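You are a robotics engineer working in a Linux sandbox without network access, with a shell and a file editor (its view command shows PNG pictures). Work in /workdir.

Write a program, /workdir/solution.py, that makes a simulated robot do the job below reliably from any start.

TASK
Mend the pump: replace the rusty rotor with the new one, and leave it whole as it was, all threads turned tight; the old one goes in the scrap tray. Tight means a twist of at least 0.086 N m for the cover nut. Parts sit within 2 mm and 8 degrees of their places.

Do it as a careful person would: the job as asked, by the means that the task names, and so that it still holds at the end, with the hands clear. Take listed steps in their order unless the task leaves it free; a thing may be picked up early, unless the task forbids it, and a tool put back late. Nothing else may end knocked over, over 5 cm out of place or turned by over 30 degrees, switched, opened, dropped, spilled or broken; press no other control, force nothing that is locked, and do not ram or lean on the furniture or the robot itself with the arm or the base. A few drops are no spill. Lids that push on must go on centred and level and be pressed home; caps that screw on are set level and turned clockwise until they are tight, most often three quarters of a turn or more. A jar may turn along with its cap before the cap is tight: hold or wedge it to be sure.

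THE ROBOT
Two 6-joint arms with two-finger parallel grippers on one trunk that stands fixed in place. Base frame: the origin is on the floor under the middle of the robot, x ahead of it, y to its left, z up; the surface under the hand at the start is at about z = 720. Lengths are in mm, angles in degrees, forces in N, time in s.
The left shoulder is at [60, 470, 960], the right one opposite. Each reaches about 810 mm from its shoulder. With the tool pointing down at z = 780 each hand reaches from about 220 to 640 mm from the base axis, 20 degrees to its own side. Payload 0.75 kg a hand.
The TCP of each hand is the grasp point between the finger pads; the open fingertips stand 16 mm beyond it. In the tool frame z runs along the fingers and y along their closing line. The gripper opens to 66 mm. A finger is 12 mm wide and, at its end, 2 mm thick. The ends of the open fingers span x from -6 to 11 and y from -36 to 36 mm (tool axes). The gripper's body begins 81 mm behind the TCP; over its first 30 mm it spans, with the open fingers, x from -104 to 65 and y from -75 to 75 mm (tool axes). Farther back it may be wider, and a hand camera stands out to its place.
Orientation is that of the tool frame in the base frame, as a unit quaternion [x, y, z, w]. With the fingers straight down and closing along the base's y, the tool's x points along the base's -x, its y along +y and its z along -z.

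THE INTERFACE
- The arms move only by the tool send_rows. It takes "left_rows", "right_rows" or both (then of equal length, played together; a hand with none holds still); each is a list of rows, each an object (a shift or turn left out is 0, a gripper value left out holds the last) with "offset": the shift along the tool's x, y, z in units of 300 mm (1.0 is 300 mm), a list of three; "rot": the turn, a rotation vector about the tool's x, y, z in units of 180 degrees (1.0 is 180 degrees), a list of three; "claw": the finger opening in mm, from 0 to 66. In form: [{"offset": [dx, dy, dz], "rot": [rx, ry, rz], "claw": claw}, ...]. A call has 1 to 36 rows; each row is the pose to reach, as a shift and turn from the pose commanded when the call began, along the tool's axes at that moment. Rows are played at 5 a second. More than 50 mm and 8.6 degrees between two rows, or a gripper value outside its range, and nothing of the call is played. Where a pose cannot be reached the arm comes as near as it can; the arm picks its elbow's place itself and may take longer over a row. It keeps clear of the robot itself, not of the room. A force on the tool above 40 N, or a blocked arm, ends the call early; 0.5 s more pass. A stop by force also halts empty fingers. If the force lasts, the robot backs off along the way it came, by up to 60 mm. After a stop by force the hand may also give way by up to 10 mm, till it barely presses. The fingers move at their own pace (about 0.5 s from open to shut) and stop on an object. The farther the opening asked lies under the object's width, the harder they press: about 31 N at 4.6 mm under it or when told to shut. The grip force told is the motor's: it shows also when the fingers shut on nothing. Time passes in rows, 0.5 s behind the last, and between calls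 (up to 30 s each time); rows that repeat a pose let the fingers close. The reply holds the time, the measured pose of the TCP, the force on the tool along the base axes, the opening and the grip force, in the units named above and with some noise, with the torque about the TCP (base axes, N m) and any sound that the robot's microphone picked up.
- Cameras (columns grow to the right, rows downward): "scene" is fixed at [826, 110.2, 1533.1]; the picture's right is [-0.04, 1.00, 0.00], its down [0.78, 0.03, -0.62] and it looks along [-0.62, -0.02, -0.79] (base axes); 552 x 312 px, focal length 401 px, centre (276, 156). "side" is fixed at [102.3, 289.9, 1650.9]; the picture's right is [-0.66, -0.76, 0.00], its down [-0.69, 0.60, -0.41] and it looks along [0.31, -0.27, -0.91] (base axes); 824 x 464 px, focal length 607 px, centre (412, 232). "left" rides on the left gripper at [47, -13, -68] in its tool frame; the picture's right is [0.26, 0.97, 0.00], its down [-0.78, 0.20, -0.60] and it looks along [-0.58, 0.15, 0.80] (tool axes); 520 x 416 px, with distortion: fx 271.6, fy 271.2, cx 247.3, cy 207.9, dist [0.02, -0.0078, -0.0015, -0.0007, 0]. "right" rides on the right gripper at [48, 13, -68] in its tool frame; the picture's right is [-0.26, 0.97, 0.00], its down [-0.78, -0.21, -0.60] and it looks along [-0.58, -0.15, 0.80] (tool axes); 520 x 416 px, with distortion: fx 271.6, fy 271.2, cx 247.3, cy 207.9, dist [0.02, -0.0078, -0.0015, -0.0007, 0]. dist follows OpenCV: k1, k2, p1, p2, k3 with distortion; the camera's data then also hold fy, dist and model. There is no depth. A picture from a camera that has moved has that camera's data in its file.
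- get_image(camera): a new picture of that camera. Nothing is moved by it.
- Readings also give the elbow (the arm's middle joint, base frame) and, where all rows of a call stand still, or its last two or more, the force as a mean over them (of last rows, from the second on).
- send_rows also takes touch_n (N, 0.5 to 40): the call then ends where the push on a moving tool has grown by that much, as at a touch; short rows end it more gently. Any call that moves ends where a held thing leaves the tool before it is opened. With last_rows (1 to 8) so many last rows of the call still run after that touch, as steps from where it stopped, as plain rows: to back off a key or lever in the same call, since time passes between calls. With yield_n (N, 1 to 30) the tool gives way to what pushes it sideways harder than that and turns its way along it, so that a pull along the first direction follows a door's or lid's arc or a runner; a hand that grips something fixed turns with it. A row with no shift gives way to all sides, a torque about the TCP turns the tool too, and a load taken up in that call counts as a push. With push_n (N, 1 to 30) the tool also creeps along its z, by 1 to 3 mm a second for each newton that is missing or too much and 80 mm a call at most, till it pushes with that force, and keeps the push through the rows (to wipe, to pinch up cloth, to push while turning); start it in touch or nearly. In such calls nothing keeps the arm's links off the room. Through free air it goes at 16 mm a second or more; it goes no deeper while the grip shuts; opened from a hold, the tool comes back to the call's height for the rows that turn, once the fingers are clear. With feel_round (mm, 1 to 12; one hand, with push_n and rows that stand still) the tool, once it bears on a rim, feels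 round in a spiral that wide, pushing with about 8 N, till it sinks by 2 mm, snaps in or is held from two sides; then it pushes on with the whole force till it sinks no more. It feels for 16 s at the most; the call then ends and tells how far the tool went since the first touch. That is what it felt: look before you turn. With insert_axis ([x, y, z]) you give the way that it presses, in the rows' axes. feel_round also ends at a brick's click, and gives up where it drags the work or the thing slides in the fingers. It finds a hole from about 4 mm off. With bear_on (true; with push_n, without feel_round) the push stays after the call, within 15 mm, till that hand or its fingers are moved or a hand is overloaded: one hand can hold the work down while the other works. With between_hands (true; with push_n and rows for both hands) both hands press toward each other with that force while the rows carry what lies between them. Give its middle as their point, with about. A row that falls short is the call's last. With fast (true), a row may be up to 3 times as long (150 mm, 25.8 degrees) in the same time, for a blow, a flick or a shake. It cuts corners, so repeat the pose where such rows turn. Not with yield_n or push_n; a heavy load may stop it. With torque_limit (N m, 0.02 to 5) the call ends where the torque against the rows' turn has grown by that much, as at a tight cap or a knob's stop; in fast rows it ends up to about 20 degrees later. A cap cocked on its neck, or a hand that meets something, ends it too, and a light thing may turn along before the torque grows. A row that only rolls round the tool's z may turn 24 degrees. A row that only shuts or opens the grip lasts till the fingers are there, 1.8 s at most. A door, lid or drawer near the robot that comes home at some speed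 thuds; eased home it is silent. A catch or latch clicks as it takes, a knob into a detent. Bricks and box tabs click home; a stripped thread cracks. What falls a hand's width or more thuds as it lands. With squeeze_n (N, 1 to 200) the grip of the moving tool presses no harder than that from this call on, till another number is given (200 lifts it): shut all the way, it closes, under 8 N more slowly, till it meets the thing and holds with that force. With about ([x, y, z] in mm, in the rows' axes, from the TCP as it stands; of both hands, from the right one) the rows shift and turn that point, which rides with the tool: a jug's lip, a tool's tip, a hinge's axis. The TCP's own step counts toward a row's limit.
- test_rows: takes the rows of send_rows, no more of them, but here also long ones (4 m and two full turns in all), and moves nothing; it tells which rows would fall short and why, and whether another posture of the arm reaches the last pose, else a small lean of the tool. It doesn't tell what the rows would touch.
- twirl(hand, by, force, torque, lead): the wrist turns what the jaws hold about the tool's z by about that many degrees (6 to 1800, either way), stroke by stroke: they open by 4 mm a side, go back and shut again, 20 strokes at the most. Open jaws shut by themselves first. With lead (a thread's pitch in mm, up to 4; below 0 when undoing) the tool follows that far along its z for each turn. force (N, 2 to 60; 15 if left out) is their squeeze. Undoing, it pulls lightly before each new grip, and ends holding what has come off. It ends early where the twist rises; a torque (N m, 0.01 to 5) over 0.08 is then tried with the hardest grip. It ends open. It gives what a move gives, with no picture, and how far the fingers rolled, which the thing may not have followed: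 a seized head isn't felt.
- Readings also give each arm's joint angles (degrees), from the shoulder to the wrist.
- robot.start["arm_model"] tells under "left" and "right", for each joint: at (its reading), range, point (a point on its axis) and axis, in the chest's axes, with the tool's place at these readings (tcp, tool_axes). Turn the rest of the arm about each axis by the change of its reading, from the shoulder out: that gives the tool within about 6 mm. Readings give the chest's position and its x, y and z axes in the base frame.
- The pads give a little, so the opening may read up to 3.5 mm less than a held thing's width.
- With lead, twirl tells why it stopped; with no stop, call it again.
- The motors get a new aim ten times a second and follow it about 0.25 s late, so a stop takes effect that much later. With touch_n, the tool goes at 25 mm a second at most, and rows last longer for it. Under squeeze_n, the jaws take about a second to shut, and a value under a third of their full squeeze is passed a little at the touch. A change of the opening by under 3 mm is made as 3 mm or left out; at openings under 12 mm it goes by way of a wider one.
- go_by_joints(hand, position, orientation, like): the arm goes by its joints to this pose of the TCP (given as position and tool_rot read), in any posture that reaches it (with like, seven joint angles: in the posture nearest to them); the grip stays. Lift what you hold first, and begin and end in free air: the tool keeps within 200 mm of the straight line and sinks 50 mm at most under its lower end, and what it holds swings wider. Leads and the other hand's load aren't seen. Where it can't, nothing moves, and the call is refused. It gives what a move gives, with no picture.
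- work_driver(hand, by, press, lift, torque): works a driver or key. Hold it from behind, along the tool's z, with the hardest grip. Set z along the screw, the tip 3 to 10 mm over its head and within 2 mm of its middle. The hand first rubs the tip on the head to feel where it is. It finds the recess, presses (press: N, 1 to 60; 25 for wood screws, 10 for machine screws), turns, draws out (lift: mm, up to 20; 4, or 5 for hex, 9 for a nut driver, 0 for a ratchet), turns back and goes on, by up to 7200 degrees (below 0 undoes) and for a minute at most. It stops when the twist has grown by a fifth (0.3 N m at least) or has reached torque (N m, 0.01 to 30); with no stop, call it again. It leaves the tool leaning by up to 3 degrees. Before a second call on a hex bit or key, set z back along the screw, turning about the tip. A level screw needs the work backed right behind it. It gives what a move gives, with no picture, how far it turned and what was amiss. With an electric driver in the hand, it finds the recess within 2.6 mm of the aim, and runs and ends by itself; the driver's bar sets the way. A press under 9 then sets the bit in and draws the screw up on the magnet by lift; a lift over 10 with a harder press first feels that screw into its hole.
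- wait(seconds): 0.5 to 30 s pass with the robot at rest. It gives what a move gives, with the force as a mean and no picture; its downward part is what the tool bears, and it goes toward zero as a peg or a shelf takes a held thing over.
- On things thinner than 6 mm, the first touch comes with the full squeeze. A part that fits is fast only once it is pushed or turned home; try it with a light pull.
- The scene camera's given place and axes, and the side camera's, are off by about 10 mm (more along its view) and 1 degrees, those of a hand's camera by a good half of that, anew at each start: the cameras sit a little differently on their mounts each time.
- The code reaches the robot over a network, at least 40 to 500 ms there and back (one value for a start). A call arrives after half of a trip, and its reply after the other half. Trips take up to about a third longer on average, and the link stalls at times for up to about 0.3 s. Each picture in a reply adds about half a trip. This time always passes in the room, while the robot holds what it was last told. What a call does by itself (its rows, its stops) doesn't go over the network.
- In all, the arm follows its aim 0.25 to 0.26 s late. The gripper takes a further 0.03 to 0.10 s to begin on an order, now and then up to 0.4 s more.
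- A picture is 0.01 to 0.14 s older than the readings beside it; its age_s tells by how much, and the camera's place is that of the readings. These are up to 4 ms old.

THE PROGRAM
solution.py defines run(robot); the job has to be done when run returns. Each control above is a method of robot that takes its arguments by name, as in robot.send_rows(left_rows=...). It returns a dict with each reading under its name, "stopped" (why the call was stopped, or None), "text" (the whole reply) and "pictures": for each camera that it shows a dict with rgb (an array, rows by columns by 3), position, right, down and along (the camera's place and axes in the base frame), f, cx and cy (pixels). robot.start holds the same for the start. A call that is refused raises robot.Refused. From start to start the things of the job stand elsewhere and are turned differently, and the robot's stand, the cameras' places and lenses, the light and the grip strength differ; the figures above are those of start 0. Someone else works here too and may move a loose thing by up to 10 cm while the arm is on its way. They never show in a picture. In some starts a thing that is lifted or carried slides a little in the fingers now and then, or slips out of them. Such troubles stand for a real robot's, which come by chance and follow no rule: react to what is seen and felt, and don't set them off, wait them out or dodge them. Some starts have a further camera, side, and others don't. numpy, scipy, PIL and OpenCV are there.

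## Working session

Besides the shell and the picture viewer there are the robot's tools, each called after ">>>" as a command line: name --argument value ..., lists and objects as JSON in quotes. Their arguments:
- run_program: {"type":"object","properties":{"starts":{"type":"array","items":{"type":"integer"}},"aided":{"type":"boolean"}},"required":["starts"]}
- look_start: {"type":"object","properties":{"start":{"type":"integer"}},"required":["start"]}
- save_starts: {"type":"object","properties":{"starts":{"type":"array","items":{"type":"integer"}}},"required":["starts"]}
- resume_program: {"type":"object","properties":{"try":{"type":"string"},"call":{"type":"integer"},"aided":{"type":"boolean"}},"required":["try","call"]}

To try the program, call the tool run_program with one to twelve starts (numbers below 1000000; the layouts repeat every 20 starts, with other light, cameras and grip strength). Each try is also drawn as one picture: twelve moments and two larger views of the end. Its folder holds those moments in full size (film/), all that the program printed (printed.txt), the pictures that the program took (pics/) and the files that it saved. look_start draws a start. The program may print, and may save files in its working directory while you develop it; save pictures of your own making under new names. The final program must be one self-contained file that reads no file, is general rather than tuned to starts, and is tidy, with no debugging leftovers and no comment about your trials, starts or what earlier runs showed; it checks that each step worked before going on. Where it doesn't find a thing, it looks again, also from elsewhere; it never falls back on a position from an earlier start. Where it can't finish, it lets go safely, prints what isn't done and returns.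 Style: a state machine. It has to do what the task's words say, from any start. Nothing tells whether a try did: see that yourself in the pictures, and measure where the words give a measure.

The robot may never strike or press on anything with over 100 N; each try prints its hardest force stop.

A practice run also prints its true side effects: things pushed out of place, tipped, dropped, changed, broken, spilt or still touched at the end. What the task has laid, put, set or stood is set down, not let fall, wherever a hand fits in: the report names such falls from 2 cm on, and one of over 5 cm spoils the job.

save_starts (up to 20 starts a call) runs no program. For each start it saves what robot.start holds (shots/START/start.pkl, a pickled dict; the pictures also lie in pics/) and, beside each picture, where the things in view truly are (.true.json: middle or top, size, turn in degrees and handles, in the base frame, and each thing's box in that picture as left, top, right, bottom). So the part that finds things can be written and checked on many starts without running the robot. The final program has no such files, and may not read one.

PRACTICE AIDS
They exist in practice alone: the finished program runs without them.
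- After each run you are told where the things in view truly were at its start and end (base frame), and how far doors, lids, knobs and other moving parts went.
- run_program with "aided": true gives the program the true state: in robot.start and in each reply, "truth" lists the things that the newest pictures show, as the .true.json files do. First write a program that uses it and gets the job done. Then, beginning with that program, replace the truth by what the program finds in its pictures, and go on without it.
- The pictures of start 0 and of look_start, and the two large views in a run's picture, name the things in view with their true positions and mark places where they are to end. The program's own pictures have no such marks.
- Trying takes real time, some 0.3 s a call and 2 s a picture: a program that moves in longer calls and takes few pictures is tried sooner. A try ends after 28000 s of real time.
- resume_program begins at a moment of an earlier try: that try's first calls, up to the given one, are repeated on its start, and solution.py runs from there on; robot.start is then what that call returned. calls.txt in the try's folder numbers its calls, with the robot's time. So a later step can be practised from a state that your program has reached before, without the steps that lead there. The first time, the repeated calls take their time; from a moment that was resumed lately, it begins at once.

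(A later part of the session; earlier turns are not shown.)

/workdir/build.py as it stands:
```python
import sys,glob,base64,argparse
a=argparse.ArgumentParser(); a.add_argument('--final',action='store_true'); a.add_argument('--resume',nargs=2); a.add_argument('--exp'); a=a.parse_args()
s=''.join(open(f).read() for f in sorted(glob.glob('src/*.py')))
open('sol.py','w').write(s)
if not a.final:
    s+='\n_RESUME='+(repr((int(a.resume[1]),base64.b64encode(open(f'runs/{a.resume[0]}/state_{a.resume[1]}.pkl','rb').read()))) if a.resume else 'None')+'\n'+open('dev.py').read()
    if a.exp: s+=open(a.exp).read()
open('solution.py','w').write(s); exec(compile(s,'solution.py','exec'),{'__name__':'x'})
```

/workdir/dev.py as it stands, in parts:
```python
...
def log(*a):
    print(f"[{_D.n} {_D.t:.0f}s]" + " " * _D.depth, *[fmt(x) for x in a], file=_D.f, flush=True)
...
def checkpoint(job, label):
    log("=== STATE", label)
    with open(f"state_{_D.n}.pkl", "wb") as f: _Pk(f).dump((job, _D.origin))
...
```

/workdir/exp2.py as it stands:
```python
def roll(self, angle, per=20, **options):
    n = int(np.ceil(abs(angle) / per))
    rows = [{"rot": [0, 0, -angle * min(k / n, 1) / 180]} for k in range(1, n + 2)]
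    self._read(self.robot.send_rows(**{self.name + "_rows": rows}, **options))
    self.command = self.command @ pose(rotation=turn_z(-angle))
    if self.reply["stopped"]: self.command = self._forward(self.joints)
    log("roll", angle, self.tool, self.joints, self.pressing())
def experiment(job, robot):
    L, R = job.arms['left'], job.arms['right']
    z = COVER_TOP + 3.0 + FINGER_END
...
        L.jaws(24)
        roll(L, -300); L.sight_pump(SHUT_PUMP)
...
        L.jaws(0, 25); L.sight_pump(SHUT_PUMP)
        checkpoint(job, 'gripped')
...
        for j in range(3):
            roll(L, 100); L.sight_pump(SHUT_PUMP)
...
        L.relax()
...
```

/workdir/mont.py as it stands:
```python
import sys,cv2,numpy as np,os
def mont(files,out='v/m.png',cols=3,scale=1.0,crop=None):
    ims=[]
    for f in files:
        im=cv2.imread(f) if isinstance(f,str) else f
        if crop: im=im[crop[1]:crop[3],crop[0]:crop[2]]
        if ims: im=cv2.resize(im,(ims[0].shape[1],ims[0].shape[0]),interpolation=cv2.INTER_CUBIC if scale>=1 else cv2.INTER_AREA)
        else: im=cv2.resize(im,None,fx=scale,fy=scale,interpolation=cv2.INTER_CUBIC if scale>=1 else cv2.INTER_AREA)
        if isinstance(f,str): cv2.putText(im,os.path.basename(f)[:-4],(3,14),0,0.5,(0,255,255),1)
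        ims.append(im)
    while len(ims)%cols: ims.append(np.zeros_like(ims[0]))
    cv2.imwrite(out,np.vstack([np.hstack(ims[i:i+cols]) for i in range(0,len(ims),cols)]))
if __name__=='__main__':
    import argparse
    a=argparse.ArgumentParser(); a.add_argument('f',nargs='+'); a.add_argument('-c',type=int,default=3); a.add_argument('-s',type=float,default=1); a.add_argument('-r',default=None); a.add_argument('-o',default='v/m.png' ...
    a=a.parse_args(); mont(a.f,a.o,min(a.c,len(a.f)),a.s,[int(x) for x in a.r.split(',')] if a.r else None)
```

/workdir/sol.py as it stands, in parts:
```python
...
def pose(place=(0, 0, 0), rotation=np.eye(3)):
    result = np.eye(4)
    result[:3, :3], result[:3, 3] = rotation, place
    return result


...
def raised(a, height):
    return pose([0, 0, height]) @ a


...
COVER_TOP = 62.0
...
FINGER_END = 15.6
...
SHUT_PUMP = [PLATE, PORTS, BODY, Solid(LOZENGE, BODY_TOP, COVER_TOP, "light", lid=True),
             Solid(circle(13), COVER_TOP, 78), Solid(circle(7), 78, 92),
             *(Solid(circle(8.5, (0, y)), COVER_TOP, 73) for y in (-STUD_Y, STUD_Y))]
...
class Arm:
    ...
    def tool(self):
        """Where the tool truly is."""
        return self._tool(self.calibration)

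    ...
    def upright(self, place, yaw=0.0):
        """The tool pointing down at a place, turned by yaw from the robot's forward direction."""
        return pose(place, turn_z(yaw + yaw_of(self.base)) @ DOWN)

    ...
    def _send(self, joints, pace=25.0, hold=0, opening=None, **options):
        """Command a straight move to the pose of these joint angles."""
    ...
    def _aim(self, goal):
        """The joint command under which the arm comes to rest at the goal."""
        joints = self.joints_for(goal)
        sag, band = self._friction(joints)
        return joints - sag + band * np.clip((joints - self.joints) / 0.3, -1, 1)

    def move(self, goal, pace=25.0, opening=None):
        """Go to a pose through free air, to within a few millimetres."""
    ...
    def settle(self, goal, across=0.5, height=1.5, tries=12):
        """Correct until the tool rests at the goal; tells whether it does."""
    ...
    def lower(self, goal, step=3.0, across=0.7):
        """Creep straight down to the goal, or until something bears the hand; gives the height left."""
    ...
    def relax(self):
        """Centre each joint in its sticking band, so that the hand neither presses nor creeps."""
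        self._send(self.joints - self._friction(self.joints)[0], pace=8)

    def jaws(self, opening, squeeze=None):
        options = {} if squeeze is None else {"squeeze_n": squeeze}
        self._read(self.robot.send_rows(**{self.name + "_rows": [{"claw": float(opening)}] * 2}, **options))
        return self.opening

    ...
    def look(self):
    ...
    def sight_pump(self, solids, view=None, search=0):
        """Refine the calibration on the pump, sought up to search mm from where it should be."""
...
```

```bash
cd /workdir
python3 - <<'E'
s=open('exp2.py').read()
s=s[:s.index('def experiment')]+'''def experiment(job, robot):
    L, R = job.arms['left'], job.arms['right']
    z = COVER_TOP + 3.0 + FINGER_END
    G = lambda yaw, dz=0: L.upright([0, 48, z + dz], yaw) @ pose([-0.5, 0, 0])
    for k in range(4, 14):
        L.jaws(24)
        roll(L, -300); L.sight_pump(SHUT_PUMP)
        L.settle(G(-210, k * 1.04), across=0.8, height=1.0); L.relax()
        L.jaws(0, 25); L.sight_pump(SHUT_PUMP)
        checkpoint(job, 'gripped')
        z0 = L.tool[2, 3]
        L._send(L._aim(raised(L.tool, 5)), pace=8)
        for j in range(3):
            roll(L, 100); L.sight_pump(SHUT_PUMP)
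            if L.tool[2, 3] > z0 + 3.5: break
        if L.tool[2, 3] > z0 + 3.5: break
        L.relax()
    checkpoint(job, 'off')
    L.move(raised(L.tool, 15)); L.sight_pump(SHUT_PUMP)
    L.move(L.upright([-10, 50, 125], 0)); L.sight_pump(SHUT_PUMP)
    L.move(L.upright([15, 48, 110], 0)); L.sight_pump(SHUT_PUMP)
    checkpoint(job, 'lifted')
'''
open('exp2.py','w').write(s)
E
python3 build.py --resume 008_start1 96 --exp exp2.py; head -3 runs/008_start1/calls.txt; tail -2 runs/008_start1/calls.txt
```

```text
1 2.7 s go_by_joints
2 3.9 s go_by_joints
3 5.3 s send_rows
107 117.9 s send_rows
108 118.7 s send_rows
```

>>> resume_program --try "008_start1" --call 96 --aided true

```text
start 1: the program ran to its end; ended at 180 s after 66 calls; force stops 0; side effects: op nut0 is still touched; picture: runs/009_start1/film.png
truly, at the start (base frame, mm): rotor middle [383.0, -211.0, 751.0], turned 112.0 degrees; pump cover middle [320.0, 20.0, 786.0], turned -90.0 degrees; cover nut middle [320.0, 68.0, 788.0], turned -90.0 degrees; cover nut middle [320.0, -28.0, 788.0], turned -90.0 degrees; rusty rotor middle [320.0, 20.0, 781.0], turned -90.0 degrees; scrap top [360.0, 190.0, 724.0], turned -90.0 degrees; scrap tray middle [360.0, 190.0, 735.0], turned -90.0 degrees; rotor rest middle [426.0, -181.0, 731.0], turned -129.0 degrees; kitchen roll middle [570.0, 220.0, 835.0], turned 90.0 degrees; leaflet middle [584.0, -62.0, 853.0], turned -90.0 degrees; folded blue shorts middle [279.0, -462.0, 744.0], turned -89.0 degrees; folded blue shorts middle [283.0, -458.0, 728.0], turned -91.0 degrees
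truly, at the end (base frame, mm): rotor middle [383.0, -211.0, 751.0], turned 112.0 degrees; pump cover middle [320.0, 20.0, 786.0], turned -90.0 degrees; cover nut middle [335.0, 69.0, 816.0], turned 59.0 degrees; cover nut middle [320.0, -28.0, 788.0], turned -90.0 degrees; rusty rotor middle [320.0, 20.0, 781.0], turned -90.0 degrees; scrap top [360.0, 190.0, 724.0], turned -90.0 degrees; scrap tray middle [360.0, 190.0, 735.0], turned -90.0 degrees; folded blue shorts middle [279.0, -462.0, 744.0], turned -89.0 degrees; leaflet middle [584.0, -62.0, 853.0], turned -90.0 degrees; kitchen roll middle [570.0, 220.0, 835.0], turned 90.0 degrees; folded blue shorts middle [283.0, -458.0, 728.0], turned -91.0 degrees; rotor rest middle [426.0, -181.0, 731.0], turned -129.0 degrees; oil can middle [770.0, 220.0, 813.0], turned 160.0 degrees
```

```bash
cd /workdir && grep -v -e sight_pump -e ' fit ' -e correct -e '\. send_rows left  \[' runs/009_start1/log.txt | sed -e 's/TRUTH.*cover \[[^]]*\] y[^;]*;/T/' -e 's/; cover nut \[  0. -48.*//' | cut -c1-170; python3 show.py 009_start1
```

```text
[98 110s] roll -300 <0.0 47.5 83.3 yaw 150 lean -0.2 0.1 v> [  56.49   35.4    87.81    3.59   54.69 -153.31] -11.65
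[99 110s]     T cover nut [ 0. 48. 72.] y29.0 t0
[101 112s] settle left <-0.4 48.2 84.8 yaw 150 lean -0.0 -0.0 v> across=0.80 height=1.00 -> True at <-0.4 47.9 84.6 yaw 150 lean -0.2 0.2 v> press -22.52
[102 113s] relax left -> None at <-0.4 47.6 84.4 yaw 150 lean -0.2 0.3 v> press -13.24
[103 115s]    . send_rows left {'squeeze_n': 25} [316.9, 63.8, 807.3] F [1.0, -0.5, 0.1] T [0.0, -0.06, -0.01] w 12.20 26.00
[104 115s] === STATE gripped
[106 118s] roll 100 <-0.2 48.2 85.5 yaw -110 lean -0.1 0.2 v> [ 56.49  35.08  88.     3.61  54.7  -53.6 ] -27.24
[107 118s]     T cover nut [ 0. 48. 72.] y129.0 t0
[108 120s] roll 100 <0.3 48.9 86.3 yaw -11 lean -0.1 0.1 v> [56.39 35.05 87.91  3.69 54.87 45.7 ] -26.59
[109 120s]     T cover nut [ 0. 48. 73.] y-131.0 t0
[110 122s] roll 100 <-0.3 48.4 86.5 yaw 90 lean -0.1 0.2 v> [ 56.39  35.    87.9    3.7   54.99 146.2 ] -26.22
[111 122s]     T cover nut [ 0. 48. 73.] y-30.0 t0
[112 123s] relax left -> None at <0.1 48.0 85.9 yaw 90 lean -0.2 0.3 v> press -13.32
[114 128s] roll -300 <0.3 48.7 86.7 yaw 150 lean -0.2 0.0 v> [  56.37   34.94   87.92    3.58   55.14 -153.51] -12.56
[117 130s] settle left <-0.4 48.2 85.8 yaw 150 lean -0.0 -0.0 v> across=0.80 height=1.00 -> True at <-0.1 48.5 85.6 yaw 150 lean 0.0 0.1 v> press -3.66
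[118 132s] relax left -> None at <-0.2 48.5 85.6 yaw 150 lean 0.1 0.1 v> press -12.97
[119 133s]    . send_rows left {'squeeze_n': 25} [316.6, 64.2, 808.7] F [-1.8, 1.2, 0.6] T [-0.18, 0.05, 0.05] w 12.20 26.40
[120 133s] === STATE gripped
[122 136s] roll 100 <-0.3 47.6 86.6 yaw -110 lean -0.1 0.1 v> [ 56.51  35.05  87.78   3.61  55.08 -53.9 ] -27.45
[123 136s]     T cover nut [ 0. 48. 73.] y69.0 t0
[124 138s] roll 100 <0.3 48.6 87.7 yaw -11 lean -0.0 -0.1 v> [56.43 35.04 87.62  3.6  55.39 45.7 ] -26.66
[125 138s]     T cover nut [ 0. 48. 74.] y169.0 t0
[126 140s] roll 100 <-0.3 48.3 87.7 yaw 89 lean 0.0 -0.0 v> [ 56.4   35.01  87.61   3.7   55.51 145.71] -26.38
[127 140s]     T cover nut [ 0. 48. 74.] y-91.0 t0
[128 141s] relax left -> None at <0.1 48.1 87.3 yaw 89 lean -0.0 0.0 v> press -13.21
[130 146s] roll -300 <0.6 47.9 87.5 yaw 149 lean -0.2 0.1 v> [  56.39   34.98   87.67    3.62   55.29 -154.08] -13.02
[132 148s] settle left <-0.4 48.2 86.8 yaw 150 lean -0.0 -0.0 v> across=0.80 height=1.00 -> True at <-0.4 48.7 87.8 yaw 150 lean 0.1 -0.1 v> press -11.21
[133 148s] relax left -> None at <-0.6 48.6 87.9 yaw 150 lean 0.2 -0.1 v> press -12.88
[134 150s]    . send_rows left {'squeeze_n': 25} [316.9, 63.8, 810.8] F [-1.0, -0.1, 0.0] T [-0.03, -0.1, -0.02] w 12.20 25.30
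[135 150s] === STATE gripped
[137 153s] roll 100 <0.0 48.3 88.5 yaw -111 lean 0.1 -0.0 v> [ 56.42  34.9   87.62   3.7   55.61 -54.7 ] -27.71
[138 153s]     T cover nut [ 0. 48. 74.] y8.0 t0
[139 155s] roll 100 <0.0 48.6 89.2 yaw -11 lean 0.1 -0.1 v> [56.41 34.86 87.61  3.72 55.61 45.63] -27.33
[140 155s]     T cover nut [ 0. 48. 75.] y109.0 t0
[141 157s] roll 100 <-0.3 47.9 89.4 yaw 89 lean -0.0 0.0 v> [ 56.43  34.83  87.56   3.71  55.67 145.81] -26.88
[142 157s]     T cover nut [ 0. 48. 75.] y-151.0 t0
[143 159s] relax left -> None at <0.0 47.6 89.0 yaw 89 lean -0.1 0.1 v> press -13.23
[145 164s] roll -300 <0.2 47.7 89.3 yaw 150 lean -0.1 0.1 v> [  56.41   34.81   87.59    3.71   55.6  -153.88] -12.95
[150 168s] settle left <-0.4 48.2 87.9 yaw 150 lean -0.0 -0.0 v> across=0.80 height=1.00 -> True at <0.3 48.2 88.3 yaw 150 lean -0.2 -0.0 v> press -6.47
[151 169s] relax left -> None at <0.1 48.0 88.4 yaw 150 lean -0.2 0.0 v> press -12.93
[152 170s]    . send_rows left {'squeeze_n': 25} [317.0, 63.8, 811.4] F [0.1, -2.0, -0.1] T [-0.13, 0.04, 0.0] w 12.20 26.40
[153 170s] === STATE gripped
[155 173s] roll 100 <0.2 48.0 92.5 yaw -110 lean -0.2 0.0 v> [ 56.47  34.44  87.59   3.5   55.87 -53.58] -24.40
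[156 173s]     T cover nut [ 0. 48. 79.] y-51.0 t0
[156 173s] === STATE off
[157 174s] move left <0.1 48.4 107.7 yaw -110 lean -0.2 -0.1 v> -> None at <0.1 48.6 105.0 yaw -110 lean -0.0 -0.3 v> press -27.04
[158 174s]     T cover nut [ 0. 48. 91.] y-51.0 t0
[159 178s] move left <-10.0 50.0 125.0 yaw 0 lean -0.0 -0.0 v> -> None at <-10.7 50.3 124.1 yaw -0 lean 0.1 -0.2 v> press -20.44
[160 178s]     T cover nut [-10.  50. 110.] y59.0 t0
[161 180s] move left <15.0 48.0 110.0 yaw 0 lean -0.0 -0.0 v> -> None at <15.4 48.9 110.3 yaw -0 lean -0.1 0.1 v> press -5.60
[162 180s]     T cover nut [15. 49. 96.] y59.0 t0
[162 180s] === STATE lifted
[162 180s] END real 91.04 cpu 1.89
[99, 104, 107, 109, 111, 115, 120, 123, 125, 127, 131, 135, 138, 140, 142, 146, 153, 156, 158, 160, 162]
```

```bash
cd /workdir && python3 show.py 009_start1 146 153 156 158 160 162 -s 1.6 -c 3 -r 100,40,420,290
```

```text
(no output)
```

View /workdir/v/m.png

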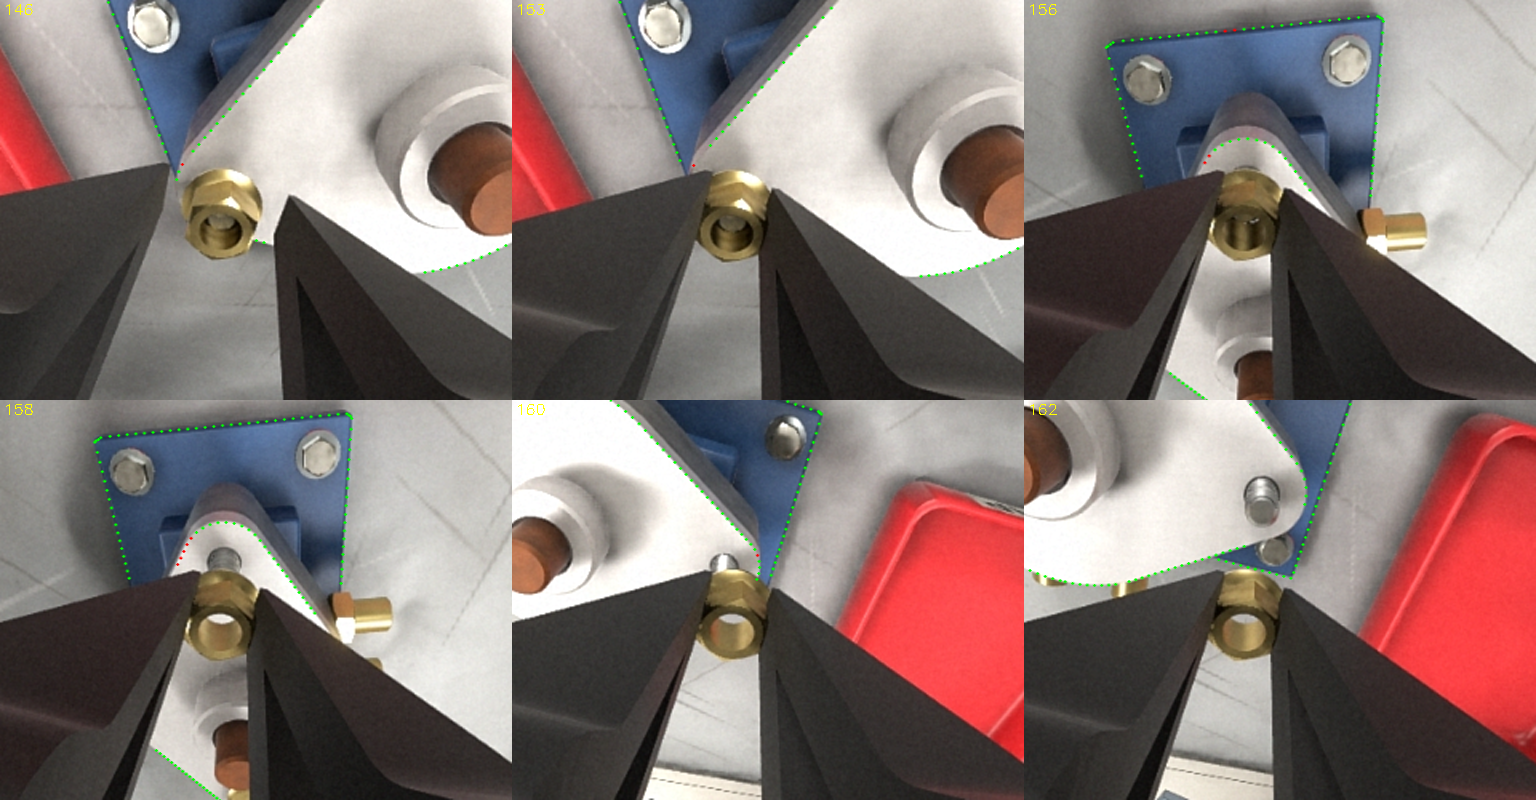

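```bash
cd /workdir
python3 - <<'E'
s=open('exp2.py').read()
s=s[:s.index('def experiment')]+'''def experiment(job, robot):
    L, R = job.arms['left'], job.arms['right']
    z = COVER_TOP + 5.5 + 14.3
    G = lambda yaw, dz=0: L.upright([0, 48, z + dz], yaw) @ pose([-0.3, 0, 0])
    L.move(G(90, 20)); L.sight_pump(SHUT_PUMP); L.settle(G(90, 15)); L.sight_pump(SHUT_PUMP)
    L.lower(G(90, 2), step=2, across=0.5); L.sight_pump(SHUT_PUMP)
    checkpoint(job, 'on stud')
    for k in range(10):
        for j in range(3):
            roll(L, -100, 10, torque_limit=0.25); stopped = L.reply['stopped']; L.sight_pump(SHUT_PUMP)
            if stopped: break
        if stopped: break
        L.relax()
        L.jaws(24)
        roll(L, 300); L.sight_pump(SHUT_PUMP)
        L.settle(G(90, max(6.3 - (k + 1) * 1.04, -1)), across=0.8, height=1.0); L.relax()
        L.jaws(0, 200); L.sight_pump(SHUT_PUMP)
        checkpoint(job, 'gripped')
    checkpoint(job, 'end')
'''
open('exp2.py','w').write(s)
E
python3 build.py --resume 009_start1 162 --exp exp2.py
```

```text
(no output)
```

>>> resume_program --try "009_start1" --call 162 --aided true

```text
start 1: the program ran to its end; ended at 335 s after 119 calls; force stops 0; side effects: op nut0 is still touched; picture: runs/010_start1/film.png
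truly, at the start (base frame, mm): rotor middle [383.0, -211.0, 751.0], turned 112.0 degrees; pump cover middle [320.0, 20.0, 786.0], turned -90.0 degrees; cover nut middle [320.0, 68.0, 788.0], turned -90.0 degrees; cover nut middle [320.0, -28.0, 788.0], turned -90.0 degrees; rusty rotor middle [320.0, 20.0, 781.0], turned -90.0 degrees; scrap top [360.0, 190.0, 724.0], turned -90.0 degrees; scrap tray middle [360.0, 190.0, 735.0], turned -90.0 degrees; rotor rest middle [426.0, -181.0, 731.0], turned -129.0 degrees; kitchen roll middle [570.0, 220.0, 835.0], turned 90.0 degrees; leaflet middle [584.0, -62.0, 853.0], turned -90.0 degrees; folded blue shorts middle [279.0, -462.0, 744.0], turned -89.0 degrees; folded blue shorts middle [283.0, -458.0, 728.0], turned -91.0 degrees
truly, at the end (base frame, mm): rotor middle [383.0, -211.0, 751.0], turned 112.0 degrees; pump cover middle [320.0, 20.0, 786.0], turned -90.0 degrees; cover nut middle [320.0, 68.0, 788.0], turned 134.0 degrees; cover nut middle [320.0, -28.0, 788.0], turned -90.0 degrees; rusty rotor middle [320.0, 20.0, 781.0], turned -90.0 degrees; scrap top [360.0, 190.0, 724.0], turned -90.0 degrees; scrap tray middle [360.0, 190.0, 735.0], turned -90.0 degrees; folded blue shorts middle [279.0, -462.0, 744.0], turned -89.0 degrees; folded blue shorts middle [283.0, -458.0, 728.0], turned -91.0 degrees; kitchen roll middle [570.0, 220.0, 835.0], turned 90.0 degrees; leaflet middle [584.0, -62.0, 853.0], turned -90.0 degrees; rotor rest middle [426.0, -181.0, 731.0], turned -129.0 degrees; oil can middle [770.0, 220.0, 813.0], turned 160.0 degrees
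```

```bash
cd /workdir && grep -v -e sight_pump -e ' fit ' -e relax runs/010_start1/log.txt | sed -e 's/TRUTH.*cover \[[^]]*\] y[^;]*;/T/' -e 's/; cover nut \[  0. -48.*//' -e 's/lean -0.0 -0.0 v//' | awk '/on stud/{f=1} !f && !/send_rows/ || f && !/correct/ && !/send_rows left  \[/' | cut -c1-170; python3 show.py 010_start1
```

```text
[163 183s] move left <0.0 48.3 101.8 yaw 90 > -> None at <-0.8 48.6 100.3 yaw 90 lean 0.2 -0.1 v> press -21.82
[164 183s]     T cover nut [-1. 49. 86.] y149.0 t0
[165 184s]  correct left <0.0 48.3 96.8 yaw 90 > -> True at <-0.2 48.6 98.4 yaw 90 lean -0.0 -0.0 v> press -1.45
[166 186s]  correct left <0.0 48.3 96.8 yaw 90 > -> True at <-0.3 48.9 95.5 yaw 90 lean 0.1 -0.2 v> press -3.25
[167 186s]  correct left <0.0 48.3 96.8 yaw 90 > -> True at <0.2 48.5 95.7 yaw 90 lean -0.1 -0.1 v> press -18.29
[167 186s] settle left <0.0 48.3 96.8 yaw 90 > -> True at <0.2 48.5 95.7 yaw 90 lean -0.1 -0.1 v> press -18.29
[168 186s]     T cover nut [ 0. 49. 82.] y150.0 t0
[169 188s]  correct left <0.0 48.3 93.7 yaw 90 > -> True at <0.4 48.3 95.6 yaw 90 lean -0.1 -0.0 v> press -2.65
[170 189s]  correct left <0.0 48.3 93.6 yaw 90 > -> True at <0.1 48.7 93.0 yaw 90 lean -0.0 -0.2 v> press -3.58
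[171 190s]  correct left <0.0 48.3 91.0 yaw 90 > -> True at <-0.1 48.4 91.1 yaw 90 lean -0.0 -0.2 v> press -3.81
[172 191s]  correct left <0.0 48.3 89.1 yaw 90 > -> True at <-0.0 47.2 90.2 yaw 90 lean 0.1 0.1 v> press -3.00
[173 192s]  correct left <0.0 48.3 89.4 yaw 90 > -> True at <-0.0 47.8 89.0 yaw 90 lean 0.1 0.1 v> press -2.15
[174 193s]  correct left <0.0 48.3 87.0 yaw 90 > -> True at <0.1 47.8 89.0 yaw 90 lean 0.1 0.1 v> press -0.44
[175 194s]  correct left <0.0 48.3 88.2 yaw 90 > -> True at <0.1 47.8 88.9 yaw 90 lean 0.0 0.1 v> press 0.25
[176 195s]  correct left <0.0 48.3 88.1 yaw 90 > -> True at <0.1 47.9 89.0 yaw 90 lean 0.1 0.2 v> press 1.11
[177 196s]  correct left <0.0 48.3 87.0 yaw 90 > -> True at <0.2 47.8 88.9 yaw 90 lean 0.1 0.1 v> press 2.78
[177 196s] lower left <0.0 48.3 83.8 yaw 90 > step=2 across=0.50 -> 5.14 at <0.2 47.8 88.9 yaw 90 lean 0.1 0.1 v> press 2.78
[178 196s]     T cover nut [ 0. 48. 75.] y149.0 t0
[178 196s] === STATE on stud
[179 199s]    . send_rows left {'torque_limit': 0.25} [317.1, 63.9, 811.6] F [-3.6, 3.7, 7.6] T [-0.09, 0.0, 0.01] w 12.20 26.20
[179 199s] roll -100 <-0.1 47.9 88.7 yaw -10 lean 0.1 0.1 v> [56.32 34.87 87.65  3.93 55.49 46.72] 2.44
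[180 199s]     T cover nut [ 0. 48. 75.] y50.0 t0
[181 202s]    . send_rows left {'torque_limit': 0.25} [317.2, 63.9, 811.3] F [-0.6, -0.7, 11.9] T [0.16, 0.16, 0.01] w 12.20 25.80
[181 202s] roll -100 <-0.2 47.9 88.4 yaw -109 lean -0.0 0.1 v> [ 56.34  34.88  87.68   3.83  55.39 -53.1 ] 2.15
[182 202s]     T cover nut [ 0. 48. 75.] y-50.0 t0
[183 205s]    . send_rows left {'torque_limit': 0.25} [317.2, 63.8, 810.9] F [-1.1, -1.2, 12.7] T [0.19, 0.15, 0.06] w 12.20 26.00
[183 205s] roll -100 <-0.2 48.5 88.3 yaw 151 lean -0.1 -0.0 v> [  56.36   34.92   87.71    3.81   55.3  -152.88] 1.77
[184 205s]     T cover nut [ 0. 48. 74.] y-149.0 t0
[187 212s] roll 300 <0.6 47.9 88.3 yaw 90 lean -0.1 0.1 v> [ 56.34  34.9   87.68   3.78  55.28 146.79] -12.74
[191 215s] settle left <0.0 48.3 87.1 yaw 90 > across=0.80 height=1.00 -> True at <0.2 47.6 87.3 yaw 90 lean -0.3 0.1 v> press -4.09
[193 217s]    . send_rows left {'squeeze_n': 200} [316.9, 64.0, 810.4] F [2.5, -1.5, 1.6] T [0.19, 0.15, -0.02] w 12.20 26.20
[194 217s] === STATE gripped
[195 220s]    . send_rows left {'torque_limit': 0.25} [316.9, 63.8, 810.1] F [1.2, -1.5, -0.3] T [0.13, 0.12, 0.04] w 12.20 26.30
[195 220s] roll -100 <-0.0 47.6 87.1 yaw -10 lean -0.2 0.1 v> [56.47 34.93 87.86  3.59 55.05 46.82] -13.20
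[196 220s]     T cover nut [ 0. 48. 74.] y111.0 t0
[197 223s]    . send_rows left {'torque_limit': 0.25} [316.8, 63.8, 809.9] F [2.7, -2.2, 1.2] T [0.21, 0.09, 0.02] w 12.20 26.20
[197 223s] roll -100 <-0.4 47.8 86.8 yaw -110 lean -0.3 0.1 v> [ 56.47  34.95  87.88   3.61  55.01 -53.39] -13.46
[198 223s]     T cover nut [ 0. 48. 74.] y11.0 t0
[199 226s]    . send_rows left {'torque_limit': 0.25} [316.8, 64.2, 809.5] F [0.9, -1.8, 0.2] T [0.1, 0.01, 0.0] w 12.20 26.10
[199 226s] roll -100 <-0.2 48.9 86.7 yaw 150 lean -0.2 -0.1 v> [  56.44   34.98   87.91    3.62   55.02 -153.4 ] -13.85
[200 226s]     T cover nut [ 0. 48. 73.] y-89.0 t0
[203 232s] roll 300 <0.4 47.8 86.7 yaw 90 lean -0.3 0.2 v> [ 56.41  34.96  87.9    3.61  54.91 146.32] -12.81
[204 232s] settle left <0.0 48.3 86.0 yaw 90 > across=0.80 height=1.00 -> True at <0.4 47.6 86.7 yaw 90 lean -0.3 0.2 v> press -12.81
[206 234s]    . send_rows left {'squeeze_n': 200} [317.0, 64.0, 809.8] F [0.8, -1.6, 2.9] T [0.21, 0.17, -0.02] w 12.20 25.80
[207 234s] === STATE gripped
[208 238s]    . send_rows left {'torque_limit': 0.25} [316.8, 64.1, 809.6] F [-0.5, 1.4, -0.1] T [-0.13, -0.04, 0.04] w 12.20 25.80
[208 238s] roll -100 <-0.2 47.8 86.6 yaw -10 lean -0.2 0.1 v> [56.43 34.97 87.91  3.67 55.01 46.6 ] -13.13
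[209 238s]     T cover nut [ 0. 48. 73.] y171.0 t0
[210 241s]    . send_rows left {'torque_limit': 0.25} [316.9, 64.2, 809.3] F [1.2, -1.6, 0.3] T [0.14, 0.06, 0.01] w 12.20 25.70
[210 241s] roll -100 <-0.4 48.1 86.3 yaw -110 lean -0.2 0.1 v> [ 56.4   35.    87.91   3.7   55.   -53.6 ] -13.41
[211 241s]     T cover nut [ 0. 48. 73.] y71.0 t0
[212 244s]    . send_rows left {'torque_limit': 0.25} [317.0, 64.1, 809.0] F [2.0, -2.1, -0.2] T [0.13, 0.06, -0.01] w 12.20 26.30
[212 244s] roll -100 <-0.2 48.6 86.2 yaw 150 lean -0.2 0.0 v> [  56.41   35.03   87.92    3.69   54.91 -153.61] -13.71
[213 244s]     T cover nut [ 0. 48. 72.] y-29.0 t0
[216 250s] roll 300 <0.2 48.0 86.3 yaw 90 lean -0.2 0.2 v> [ 56.39  34.99  87.91   3.72  54.92 146.02] -12.64
[219 252s] settle left <0.0 48.3 85.0 yaw 90 > across=0.80 height=1.00 -> True at <-0.1 48.3 84.3 yaw 90 lean 0.1 0.1 v> press -3.57
[221 254s]    . send_rows left {'squeeze_n': 200} [317.2, 63.7, 807.5] F [1.1, -4.0, 1.2] T [0.12, 0.04, -0.01] w 12.20 26.50
[222 254s] === STATE gripped
[223 258s]    . send_rows left {'torque_limit': 0.25} [316.7, 64.1, 807.3] F [-1.5, 0.5, -1.8] T [-0.13, -0.14, 0.04] w 12.20 26.20
[223 258s] roll -100 <-0.5 47.9 84.3 yaw -9 lean 0.1 0.3 v> [56.3  35.2  88.01  4.09 54.69 46.69] -13.10
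[224 258s]     T cover nut [ 0. 48. 72.] y-129.0 t0
[225 261s]    . send_rows left {'torque_limit': 0.25} [316.8, 64.2, 807.1] F [-1.3, 0.4, -0.4] T [-0.08, -0.03, 0.05] w 12.20 25.80
[225 261s] roll -100 <-0.4 48.2 84.1 yaw -110 lean -0.1 0.1 v> [ 56.37  35.22  88.     3.82  54.69 -53.1 ] -13.29
[226 261s]     T cover nut [ 0. 48. 71.] y131.0 t0
[227 264s]    . send_rows left {'torque_limit': 0.25} [317.0, 63.7, 806.9] F [1.5, -1.6, -0.4] T [-0.1, -0.02, 0.0] w 12.20 25.70
[227 264s] roll -100 <-0.1 48.3 84.0 yaw 150 lean -0.2 0.2 v> [  56.4    35.26   87.99    3.8    54.52 -153.2 ] -13.53
[228 264s]     T cover nut [ 0. 48. 71.] y31.0 t0
[231 270s] roll 300 <0.4 47.9 83.5 yaw 90 lean -0.1 0.3 v> [ 56.36  35.27  87.98   3.9   54.49 146.23] -13.11
[232 270s] settle left <0.0 48.3 83.9 yaw 90 > across=0.80 height=1.00 -> True at <0.0 47.7 83.6 yaw 90 lean -0.1 0.3 v> press -13.11
[234 272s]    . send_rows left {'squeeze_n': 200} [317.0, 63.5, 807.0] F [-1.1, 1.3, 0.0] T [-0.2, -0.01, 0.02] w 12.20 25.90
[235 272s] === STATE gripped
[236 275s]    . send_rows left {'torque_limit': 0.25} [316.6, 63.9, 806.6] F [1.5, -1.9, 2.9] T [0.15, 0.17, 0.01] w 12.20 26.10
[236 275s] roll -100 <-0.4 47.8 83.5 yaw -10 lean -0.0 0.2 v> [56.39 35.28 88.    3.91 54.6  46.52] -13.24
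[237 275s]     T cover nut [ 0. 48. 71.] y-69.0 t0
[238 278s]    . send_rows left {'torque_limit': 0.25} [317.1, 64.4, 806.5] F [-1.0, 2.2, -0.5] T [0.06, 0.0, 0.03] w 12.20 26.60
[238 278s] roll -100 <-0.2 48.5 83.3 yaw -110 lean -0.2 0.1 v> [ 56.37  35.25  88.09   3.72  54.51 -53.5 ] -13.36
[239 278s]     T cover nut [ 0. 48. 70.] y-169.0 t0
[240 281s]    . send_rows left {'torque_limit': 0.25} [317.5, 63.9, 806.0] F [2.0, -2.5, -0.5] T [0.1, 0.09, 0.01] w 12.20 25.90
[240 281s] roll -100 <0.2 48.7 83.1 yaw 150 lean -0.3 0.2 v> [  56.37   35.31   88.09    3.71   54.29 -153.4 ] -13.82
[241 281s]     T cover nut [ 0. 48. 70.] y91.0 t0
[244 287s] roll 300 <0.3 48.0 83.5 yaw 90 lean -0.2 0.3 v> [ 56.38  35.27  88.02   3.7   54.43 146.21] -12.47
[245 287s] settle left <0.0 48.3 82.9 yaw 90 > across=0.80 height=1.00 -> True at <0.5 47.8 83.4 yaw 90 lean -0.3 0.3 v> press -12.47
[247 290s]    . send_rows left {'squeeze_n': 200} [317.1, 64.0, 806.6] F [-2.0, 1.1, 0.4] T [-0.07, -0.15, -0.01] w 12.20 26.20
[248 290s] === STATE gripped
[249 293s]    . send_rows left {'torque_limit': 0.25} [316.9, 64.1, 806.3] F [-0.6, 0.9, 0.0] T [0.11, 0.03, 0.01] w 12.20 26.00
[249 293s] roll -100 <-0.2 47.9 83.3 yaw -10 lean -0.1 0.2 v> [56.39 35.32 88.    3.79 54.58 46.2 ] -13.29
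[250 293s]     T cover nut [ 0. 48. 70.] y-9.0 t0
[251 296s]    . send_rows left {'torque_limit': 0.25} [317.0, 64.1, 806.1] F [0.4, -0.3, -0.4] T [0.05, 0.07, 0.04] w 12.20 25.10
[251 296s] roll -100 <-0.3 48.0 83.0 yaw -110 lean -0.2 0.2 v> [ 56.4   35.33  88.02   3.72  54.51 -53.5 ] -13.50
[252 296s]     T cover nut [ 0. 48. 69.] y-109.0 t0
[253 299s]    . send_rows left {'torque_limit': 0.25} [317.1, 63.9, 805.8] F [0.3, -1.0, -0.6] T [0.1, 0.19, 0.02] w 12.20 26.10
[253 299s] roll -100 <-0.1 48.5 82.9 yaw 150 lean -0.2 0.1 v> [  56.41   35.37   88.01    3.69   54.42 -153.6 ] -13.83
[254 299s]     T cover nut [ 0. 48. 69.] y151.0 t0
[257 305s] roll 300 <0.7 47.2 83.2 yaw 90 lean -0.3 0.4 v> [ 56.42  35.35  87.92   3.68  54.31 146.39] -12.38
[261 308s] settle left <0.0 48.3 81.9 yaw 90 > across=0.80 height=1.00 -> True at <-0.6 48.7 81.1 yaw 90 lean 0.2 0.0 v> press -2.83
[263 310s]    . send_rows left {'squeeze_n': 200} [316.9, 64.8, 804.4] F [0.5, -0.6, -0.2] T [0.08, -0.08, 0.02] w 12.20 25.70
[264 310s] === STATE gripped
[265 314s]    . send_rows left {'torque_limit': 0.25} [317.9, 63.8, 804.4] F [1.4, -2.1, -2.5] T [-0.18, -0.03, 0.06] w 12.20 25.80
[265 314s] roll -100 <0.9 47.7 81.3 yaw -9 lean -0.0 0.3 v> [56.25 35.62 87.87  3.99 54.37 46.89] -12.82
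[266 314s]     T cover nut [ 0. 48. 69.] y51.0 t0
[267 317s]    . send_rows left {'torque_limit': 0.25} [317.0, 63.1, 804.0] F [0.3, -0.4, 0.2] T [-0.06, -0.13, -0.01] w 12.20 25.90
[267 317s] roll -100 <-0.3 47.3 80.7 yaw -110 lean -0.0 0.3 v> [ 56.37  35.65  87.9    4.03  54.27 -53.68] -13.20
[268 317s]     T cover nut [ 0. 48. 68.] y-50.0 t0
[269 320s]    . send_rows left {'torque_limit': 0.25} [316.5, 64.1, 803.5] F [1.3, -2.1, 0.6] T [0.05, 0.14, 0.02] w 12.20 26.30
[269 320s] roll -100 <-1.0 49.0 80.6 yaw 150 lean 0.1 -0.0 v> [  56.38   35.68   87.95    3.93   54.47 -153.19] -13.73
[270 320s]     T cover nut [ 0. 48. 68.] y-149.0 t0
[273 326s] roll 300 <-0.1 48.7 80.8 yaw 90 lean -0.0 0.1 v> [ 56.37  35.64  87.91   3.78  54.49 146.79] -12.47
[274 326s] settle left <0.0 48.3 80.8 yaw 90 > across=0.80 height=1.00 -> True at <-0.1 48.4 80.8 yaw 90 lean -0.0 0.1 v> press -12.47
[276 328s]    . send_rows left {'squeeze_n': 200} [317.1, 64.1, 804.1] F [-0.4, 0.8, 1.4] T [-0.04, -0.17, 0.01] w 12.20 25.40
[277 328s] === STATE gripped
[278 332s]    . send_rows left {'torque_limit': 0.25} [314.9, 64.1, 804.1] F [-2.4, 1.7, 5.6] T [-0.06, -0.08, 0.17] w 13.80 25.50
[278 332s] roll -100 <-2.2 48.3 80.9 yaw -9 lean 0.4 -0.0 v> [56.45 35.62 87.93  4.18 54.8  47.51] -12.91
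[279 332s]     T cover nut [ 0. 48. 68.] y138.0 t0
[280 335s]    . send_rows left {'torque_limit': 0.25} [320.2, 74.5, 803.5] F [-0.6, 1.6, 3.8] T [-0.06, -0.01, -0.02] w 0.00 20.30
[280 335s]    SAYS stopped in row 10 (left hand): the held thing left the tool; the commanded pose is now the measured one
[280 335s] roll -100 <3.0 58.7 80.7 yaw -106 lean 0.2 -1.8 v> [ 55.68  35.51  88.21   2.81  55.99 -50.1 ] 0.00
[281 335s]     T cover nut [ 0. 48. 68.] y134.0 t0
[281 335s] === STATE end
[281 335s] END real 214.22 cpu 4.00
[164, 168, 178, 180, 182, 184, 188, 194, 196, 198, 200, 204, 207, 209, 211, 213, 217, 222, 224, 226, 228, 232, 235, 237, 239, 241, 245, 248, 250, 252, 254, 258, 264, 266, 268, 270, 274, 277, 279, 281]
```

```bash
cd /workdir
python3 - <<'E'
s=open('exp2.py').read()
s=s[:s.index('def experiment')]+'''def experiment(job, robot):
    L, R = job.arms['left'], job.arms['right']
    roll(L, -40, 10)
    for k in range(14):
        roll(L, -4, 4); L.look()
        r = robot.wait(seconds=1.0); log(r['left_torque'], r['left_width'], r['left_joint angles'][6])
    log(r['text'])
    roll(L, 20, 4); L.look()
    roll(L, 100, 10); L.look()
    roll(L, -150, 15, torque_limit=0.08); L.look()
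    log(L.reply['text'])
    roll(L, -25, 3, torque_limit=0.12); L.look()
    log(L.reply['text'])
'''
open('exp2.py','w').write(s)
E
python3 build.py --resume 010_start1 277 --exp exp2.py
```

```text
(no output)
```

>>> resume_program --try "010_start1" --call 277 --aided true

```text
start 1: the program ran to its end; ended at 381 s after 51 calls; force stops 0; side effects: op nut0 is still touched; picture: runs/011_start1/film.png
truly, at the start (base frame, mm): rotor middle [383.0, -211.0, 751.0], turned 112.0 degrees; pump cover middle [320.0, 20.0, 786.0], turned -90.0 degrees; cover nut middle [320.0, 68.0, 788.0], turned -90.0 degrees; cover nut middle [320.0, -28.0, 788.0], turned -90.0 degrees; rusty rotor middle [320.0, 20.0, 781.0], turned -90.0 degrees; scrap top [360.0, 190.0, 724.0], turned -90.0 degrees; scrap tray middle [360.0, 190.0, 735.0], turned -90.0 degrees; rotor rest middle [426.0, -181.0, 731.0], turned -129.0 degrees; kitchen roll middle [570.0, 220.0, 835.0], turned 90.0 degrees; leaflet middle [584.0, -62.0, 853.0], turned -90.0 degrees; folded blue shorts middle [279.0, -462.0, 744.0], turned -89.0 degrees; folded blue shorts middle [283.0, -458.0, 728.0], turned -91.0 degrees
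truly, at the end (base frame, mm): rotor middle [383.0, -211.0, 751.0], turned 112.0 degrees; pump cover middle [320.0, 20.0, 786.0], turned -90.0 degrees; cover nut middle [320.0, 68.0, 788.0], turned 138.0 degrees; cover nut middle [320.0, -28.0, 788.0], turned -90.0 degrees; rusty rotor middle [320.0, 20.0, 781.0], turned -90.0 degrees; scrap top [360.0, 190.0, 724.0], turned -90.0 degrees; scrap tray middle [360.0, 190.0, 735.0], turned -90.0 degrees; folded blue shorts middle [279.0, -462.0, 744.0], turned -89.0 degrees; rotor rest middle [426.0, -181.0, 731.0], turned -129.0 degrees; folded blue shorts middle [283.0, -458.0, 728.0], turned -91.0 degrees; leaflet middle [584.0, -62.0, 853.0], turned -90.0 degrees; kitchen roll middle [570.0, 220.0, 835.0], turned 90.0 degrees
```

```bash
cd /workdir && grep -v -e sight_pump -e ' fit ' -e relax -e '^right' -e '^chest' -e '\. wait' runs/011_start1/log.txt | sed -e 's/TRUTH.*cover \[[^]]*\] y[^;]*;/T/' -e 's/; cover nut \[  0. -48.*//' -e 's/lean -0.0 -0.0 v//' | cut -c1-190
```

```text
[278 330s]    . send_rows left  [317.2, 64.3, 804.1] F [1.8, -1.4, 0.5] T [0.15, 0.07, 0.03] w 12.20 25.40
[278 330s] roll -40 <0.1 48.4 80.9 yaw 51 lean -0.0 0.1 v> [ 56.34  35.61  87.95   3.8   54.44 106.91] -12.93
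[279 331s]    . send_rows left  [317.3, 64.4, 804.1] F [0.5, -3.0, -0.1] T [0.15, 0.2, 0.03] w 12.20 26.10
[279 331s] roll -4 <0.2 48.5 80.9 yaw 47 lean -0.1 0.1 v> [ 56.34  35.61  87.95   3.76  54.43 103.4 ] -12.93
[280 331s]    T cover nut [ 0. 48. 68.] y167.0 t0
[281 333s] [0.05 0.12 0.03] 12.20 103.40
[282 334s]    . send_rows left  [317.3, 64.3, 804.1] F [1.2, -2.2, -0.4] T [0.06, 0.16, 0.04] w 12.20 26.50
[282 334s] roll -4 <0.2 48.4 80.9 yaw 43 lean -0.1 0.1 v> [56.34 35.61 87.95  3.78 54.42 99.21] -12.92
[283 334s]    T cover nut [ 0. 48. 68.] y163.0 t0
[284 336s] [0.06 0.12 0.02] 12.20 99.20
[285 337s]    . send_rows left  [317.3, 64.3, 804.0] F [1.1, -0.5, 0.1] T [-0.02, 0.11, 0.06] w 12.20 26.00
[285 337s] roll -4 <0.2 48.4 80.8 yaw 39 lean -0.1 0.1 v> [56.37 35.62 87.95  3.68 54.41 95.4 ] -13.01
[286 337s]    T cover nut [ 0. 48. 68.] y159.0 t0
[287 338s] [-0.03 0.08 0.03] 12.20 95.30
[288 340s]    . send_rows left  [317.4, 64.3, 804.1] F [1.8, -1.3, 0.3] T [0.19, -0.01, 0.01] w 12.20 25.70
[288 340s] roll -4 <0.3 48.5 80.9 yaw 34 lean -0.0 0.2 v> [56.29 35.59 87.98  3.89 54.37 90.7 ] -12.91
[289 340s]    T cover nut [ 0. 48. 68.] y155.0 t0
[290 341s] [0.21 0.02 0.00] 12.20 90.70
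[291 342s]    . send_rows left  [317.3, 64.3, 804.1] F [-0.3, 1.2, 0.3] T [-0.23, -0.04, 0.09] w 12.20 26.60
[291 342s] roll -4 <0.2 48.5 80.9 yaw 31 lean 0.0 0.2 v> [56.3  35.59 87.98  3.9  54.38 87.3 ] -12.92
[292 342s]    T cover nut [ 0. 48. 68.] y151.0 t0
[293 344s] [-0.17 -0.09 0.10] 12.20 87.20
[294 345s]    . send_rows left  [317.3, 64.2, 804.1] F [1.4, 0.3, 0.1] T [0.05, 0.02, 0.14] w 12.20 26.20
[294 345s] roll -4 <0.2 48.3 80.9 yaw 28 lean -0.1 0.1 v> [56.35 35.62 87.94  3.79 54.41 83.92] -12.92
[295 345s]    T cover nut [ 0. 48. 68.] y148.0 t0
[296 347s] [-0.01 0.07 0.11] 12.20 83.80
[297 348s]    . send_rows left  [317.4, 64.2, 804.1] F [-0.4, -1.1, -0.7] T [0.01, 0.11, 0.18] w 12.20 26.30
[297 348s] roll -4 <0.3 48.4 80.9 yaw 23 lean 0.0 0.2 v> [56.3  35.62 87.93  3.9  54.41 79.61] -12.92
[298 348s]    T cover nut [ 0. 48. 68.] y145.0 t0
[299 350s] [0.08 0.11 0.18] 12.20 79.40
[300 351s]    . send_rows left  [317.4, 64.2, 804.1] F [1.3, -1.1, 0.8] T [0.02, 0.08, 0.24] w 12.20 26.20
[300 351s] roll -4 <0.3 48.4 80.9 yaw 20 lean 0.0 0.2 v> [56.3  35.62 87.93  3.89 54.42 76.11] -12.92
[301 351s]    T cover nut [ 0. 48. 68.] y143.0 t0
[302 353s] [-0.03 0.03 0.17] 12.20 75.80
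[303 354s]    . send_rows left  [317.3, 64.1, 804.1] F [-0.7, -2.4, -0.2] T [0.02, 0.06, 0.27] w 12.40 25.60
[303 354s] roll -4 <0.2 48.3 80.9 yaw 16 lean -0.0 0.2 v> [56.32 35.62 87.93  3.89 54.41 71.99] -12.91
[304 354s]    T cover nut [ 0. 48. 68.] y140.0 t0
[305 356s] [0.09 0.00 0.22] 12.40 71.70
[306 357s]    . send_rows left  [317.0, 64.0, 804.2] F [-0.4, -1.1, 0.1] T [0.0, 0.03, 0.31] w 12.70 26.10
[306 357s] roll -4 <-0.1 48.1 81.0 yaw 12 lean -0.0 0.2 v> [56.36 35.61 87.94  3.88 54.42 68.09] -12.82
[307 357s]    T cover nut [ 0. 48. 68.] y139.0 t0
[308 358s] [0.02 0.05 0.22] 12.70 67.80
[309 360s]    . send_rows left  [316.6, 63.9, 804.2] F [-1.9, 0.9, 0.0] T [0.02, -0.12, 0.26] w 13.00 26.20
[309 360s] roll -4 <-0.5 48.1 81.0 yaw 7 lean 0.0 0.1 v> [56.4  35.62 87.92  3.89 54.5  63.81] -12.81
[311 361s] [0.00 0.02 0.22] 13.00 63.60
[312 362s]    . send_rows left  [316.2, 63.6, 804.0] F [-1.7, -0.4, 2.5] T [0.01, 0.01, 0.28] w 13.20 26.40
[312 362s] roll -4 <-0.9 47.8 80.8 yaw 3 lean 0.0 0.1 v> [56.46 35.64 87.91  3.89 54.48 59.81] -12.99
[314 364s] [0.06 0.13 0.21] 13.20 59.60
[315 365s]    . send_rows left  [315.7, 63.6, 804.0] F [-2.3, 0.5, 1.0] T [-0.05, -0.03, 0.17] w 13.50 26.30
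[315 365s] roll -4 <-1.4 47.8 80.8 yaw -1 lean 0.1 0.1 v> [56.47 35.61 87.97  3.99 54.47 55.8 ] -13.01
[316 365s]    T cover nut [ 0. 48. 68.] y138.0 t0
[317 367s] [0.02 0.04 0.18] 13.50 55.60
[318 368s]    . send_rows left  [315.2, 63.7, 803.9] F [-3.6, 2.5, -0.4] T [-0.08, -0.01, 0.2] w 13.50 26.10
[318 368s] roll -4 <-1.9 47.9 80.7 yaw -5 lean 0.2 0.0 v> [56.51 35.62 87.97  4.   54.58 51.81] -13.10
[320 370s] [0.00 -0.06 0.18] 13.50 51.60
[320 370s] t: 369.9
left_position: [315.1, 63.7, 803.9]
left_tool_rot: [0.023, 0.999, -0.029, -0.014]
left_contact_force: [-3.5, 2.9, 0.1]
left_mean force: [-3.12, 2.31, -0.17]
left_torque: [0.0, -0.06, 0.18]
left_width: 13.5
left_grasp_force: 26.3
left_joint angles: [56.5, 35.6, 0.0, 88.0, 4.0, 54.6, 51.6]
left_elbow: [183.2, 283.9, 1169.0]
[321 372s]    . send_rows left  [313.2, 62.8, 804.2] F [-4.2, 2.2, 0.9] T [-0.13, 0.03, -0.06] w 12.20 25.90
[321 372s] roll 20 <-3.8 47.0 80.9 yaw 14 lean 0.3 0.1 v> [56.73 35.57 88.02  4.12 54.61 70.52] -12.84
[323 374s]    . send_rows left  [313.4, 54.1, 806.6] F [-1.1, -1.2, -0.3] T [-0.01, 0.08, 0.01] w 0.00 19.90
[323 374s]    SAYS stopped in row 7 (left hand): the held thing left the tool; the commanded pose is now the measured one
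[323 374s] roll 100 <-3.8 38.2 83.1 yaw 75 lean -0.6 1.6 v> [ 57.27  35.59  87.49   4.19  53.4  132.41] 0.00
[325 377s]    . send_rows left {'torque_limit': 0.08} [310.2, 52.9, 806.5] F [-3.7, 1.4, -0.6] T [-0.09, -0.04, 0.03] w 0.00 19.70
[325 377s] roll -150 <-7.0 37.0 83.0 yaw -74 lean -0.3 1.6 v> [ 57.56  35.56  87.57   4.51  53.48 -17.18] -0.10
[326 377s] t: 377.3
left_position: [310.2, 52.9, 806.5]
left_tool_rot: [0.588, 0.808, -0.041, 0.017]
left_contact_force: [-3.7, 1.4, -0.6]
left_torque: [-0.09, -0.04, 0.03]
left_width: 0.0
left_grasp_force: 19.7
left_joint angles: [57.6, 35.6, 0.0, 87.6, 4.5, 53.5, -17.2]
left_elbow: [180.0, 282.0, 1169.1]
left joints allow a turn about the tool's z of: [150.0, -190.0]
[327 381s]    . send_rows left {'torque_limit': 0.12} [306.3, 52.8, 806.5] F [-5.9, 1.2, 4.3] T [0.04, -0.03, 0.05] w 0.00 19.50
[327 381s] roll -25 <-10.8 37.0 83.0 yaw -100 lean 0.3 1.3 v> [ 57.81  35.54  87.61   4.91  54.   -42.49] -0.08
[328 381s] t: 380.9
left_position: [306.3, 52.8, 806.5]
left_tool_rot: [0.751, 0.659, -0.038, 0.02]
left_contact_force: [-5.9, 1.2, 4.3]
left_torque: [0.04, -0.03, 0.05]
left_width: 0.0
left_grasp_force: 19.5
left_joint angles: [57.8, 35.5, 0.0, 87.6, 4.9, 54.0, -42.5]
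left_elbow: [179.0, 280.9, 1170.0]
left joints allow a turn about the tool's z of: [130.0, -210.0]
[328 381s] END real 131.49 cpu 1.07
```

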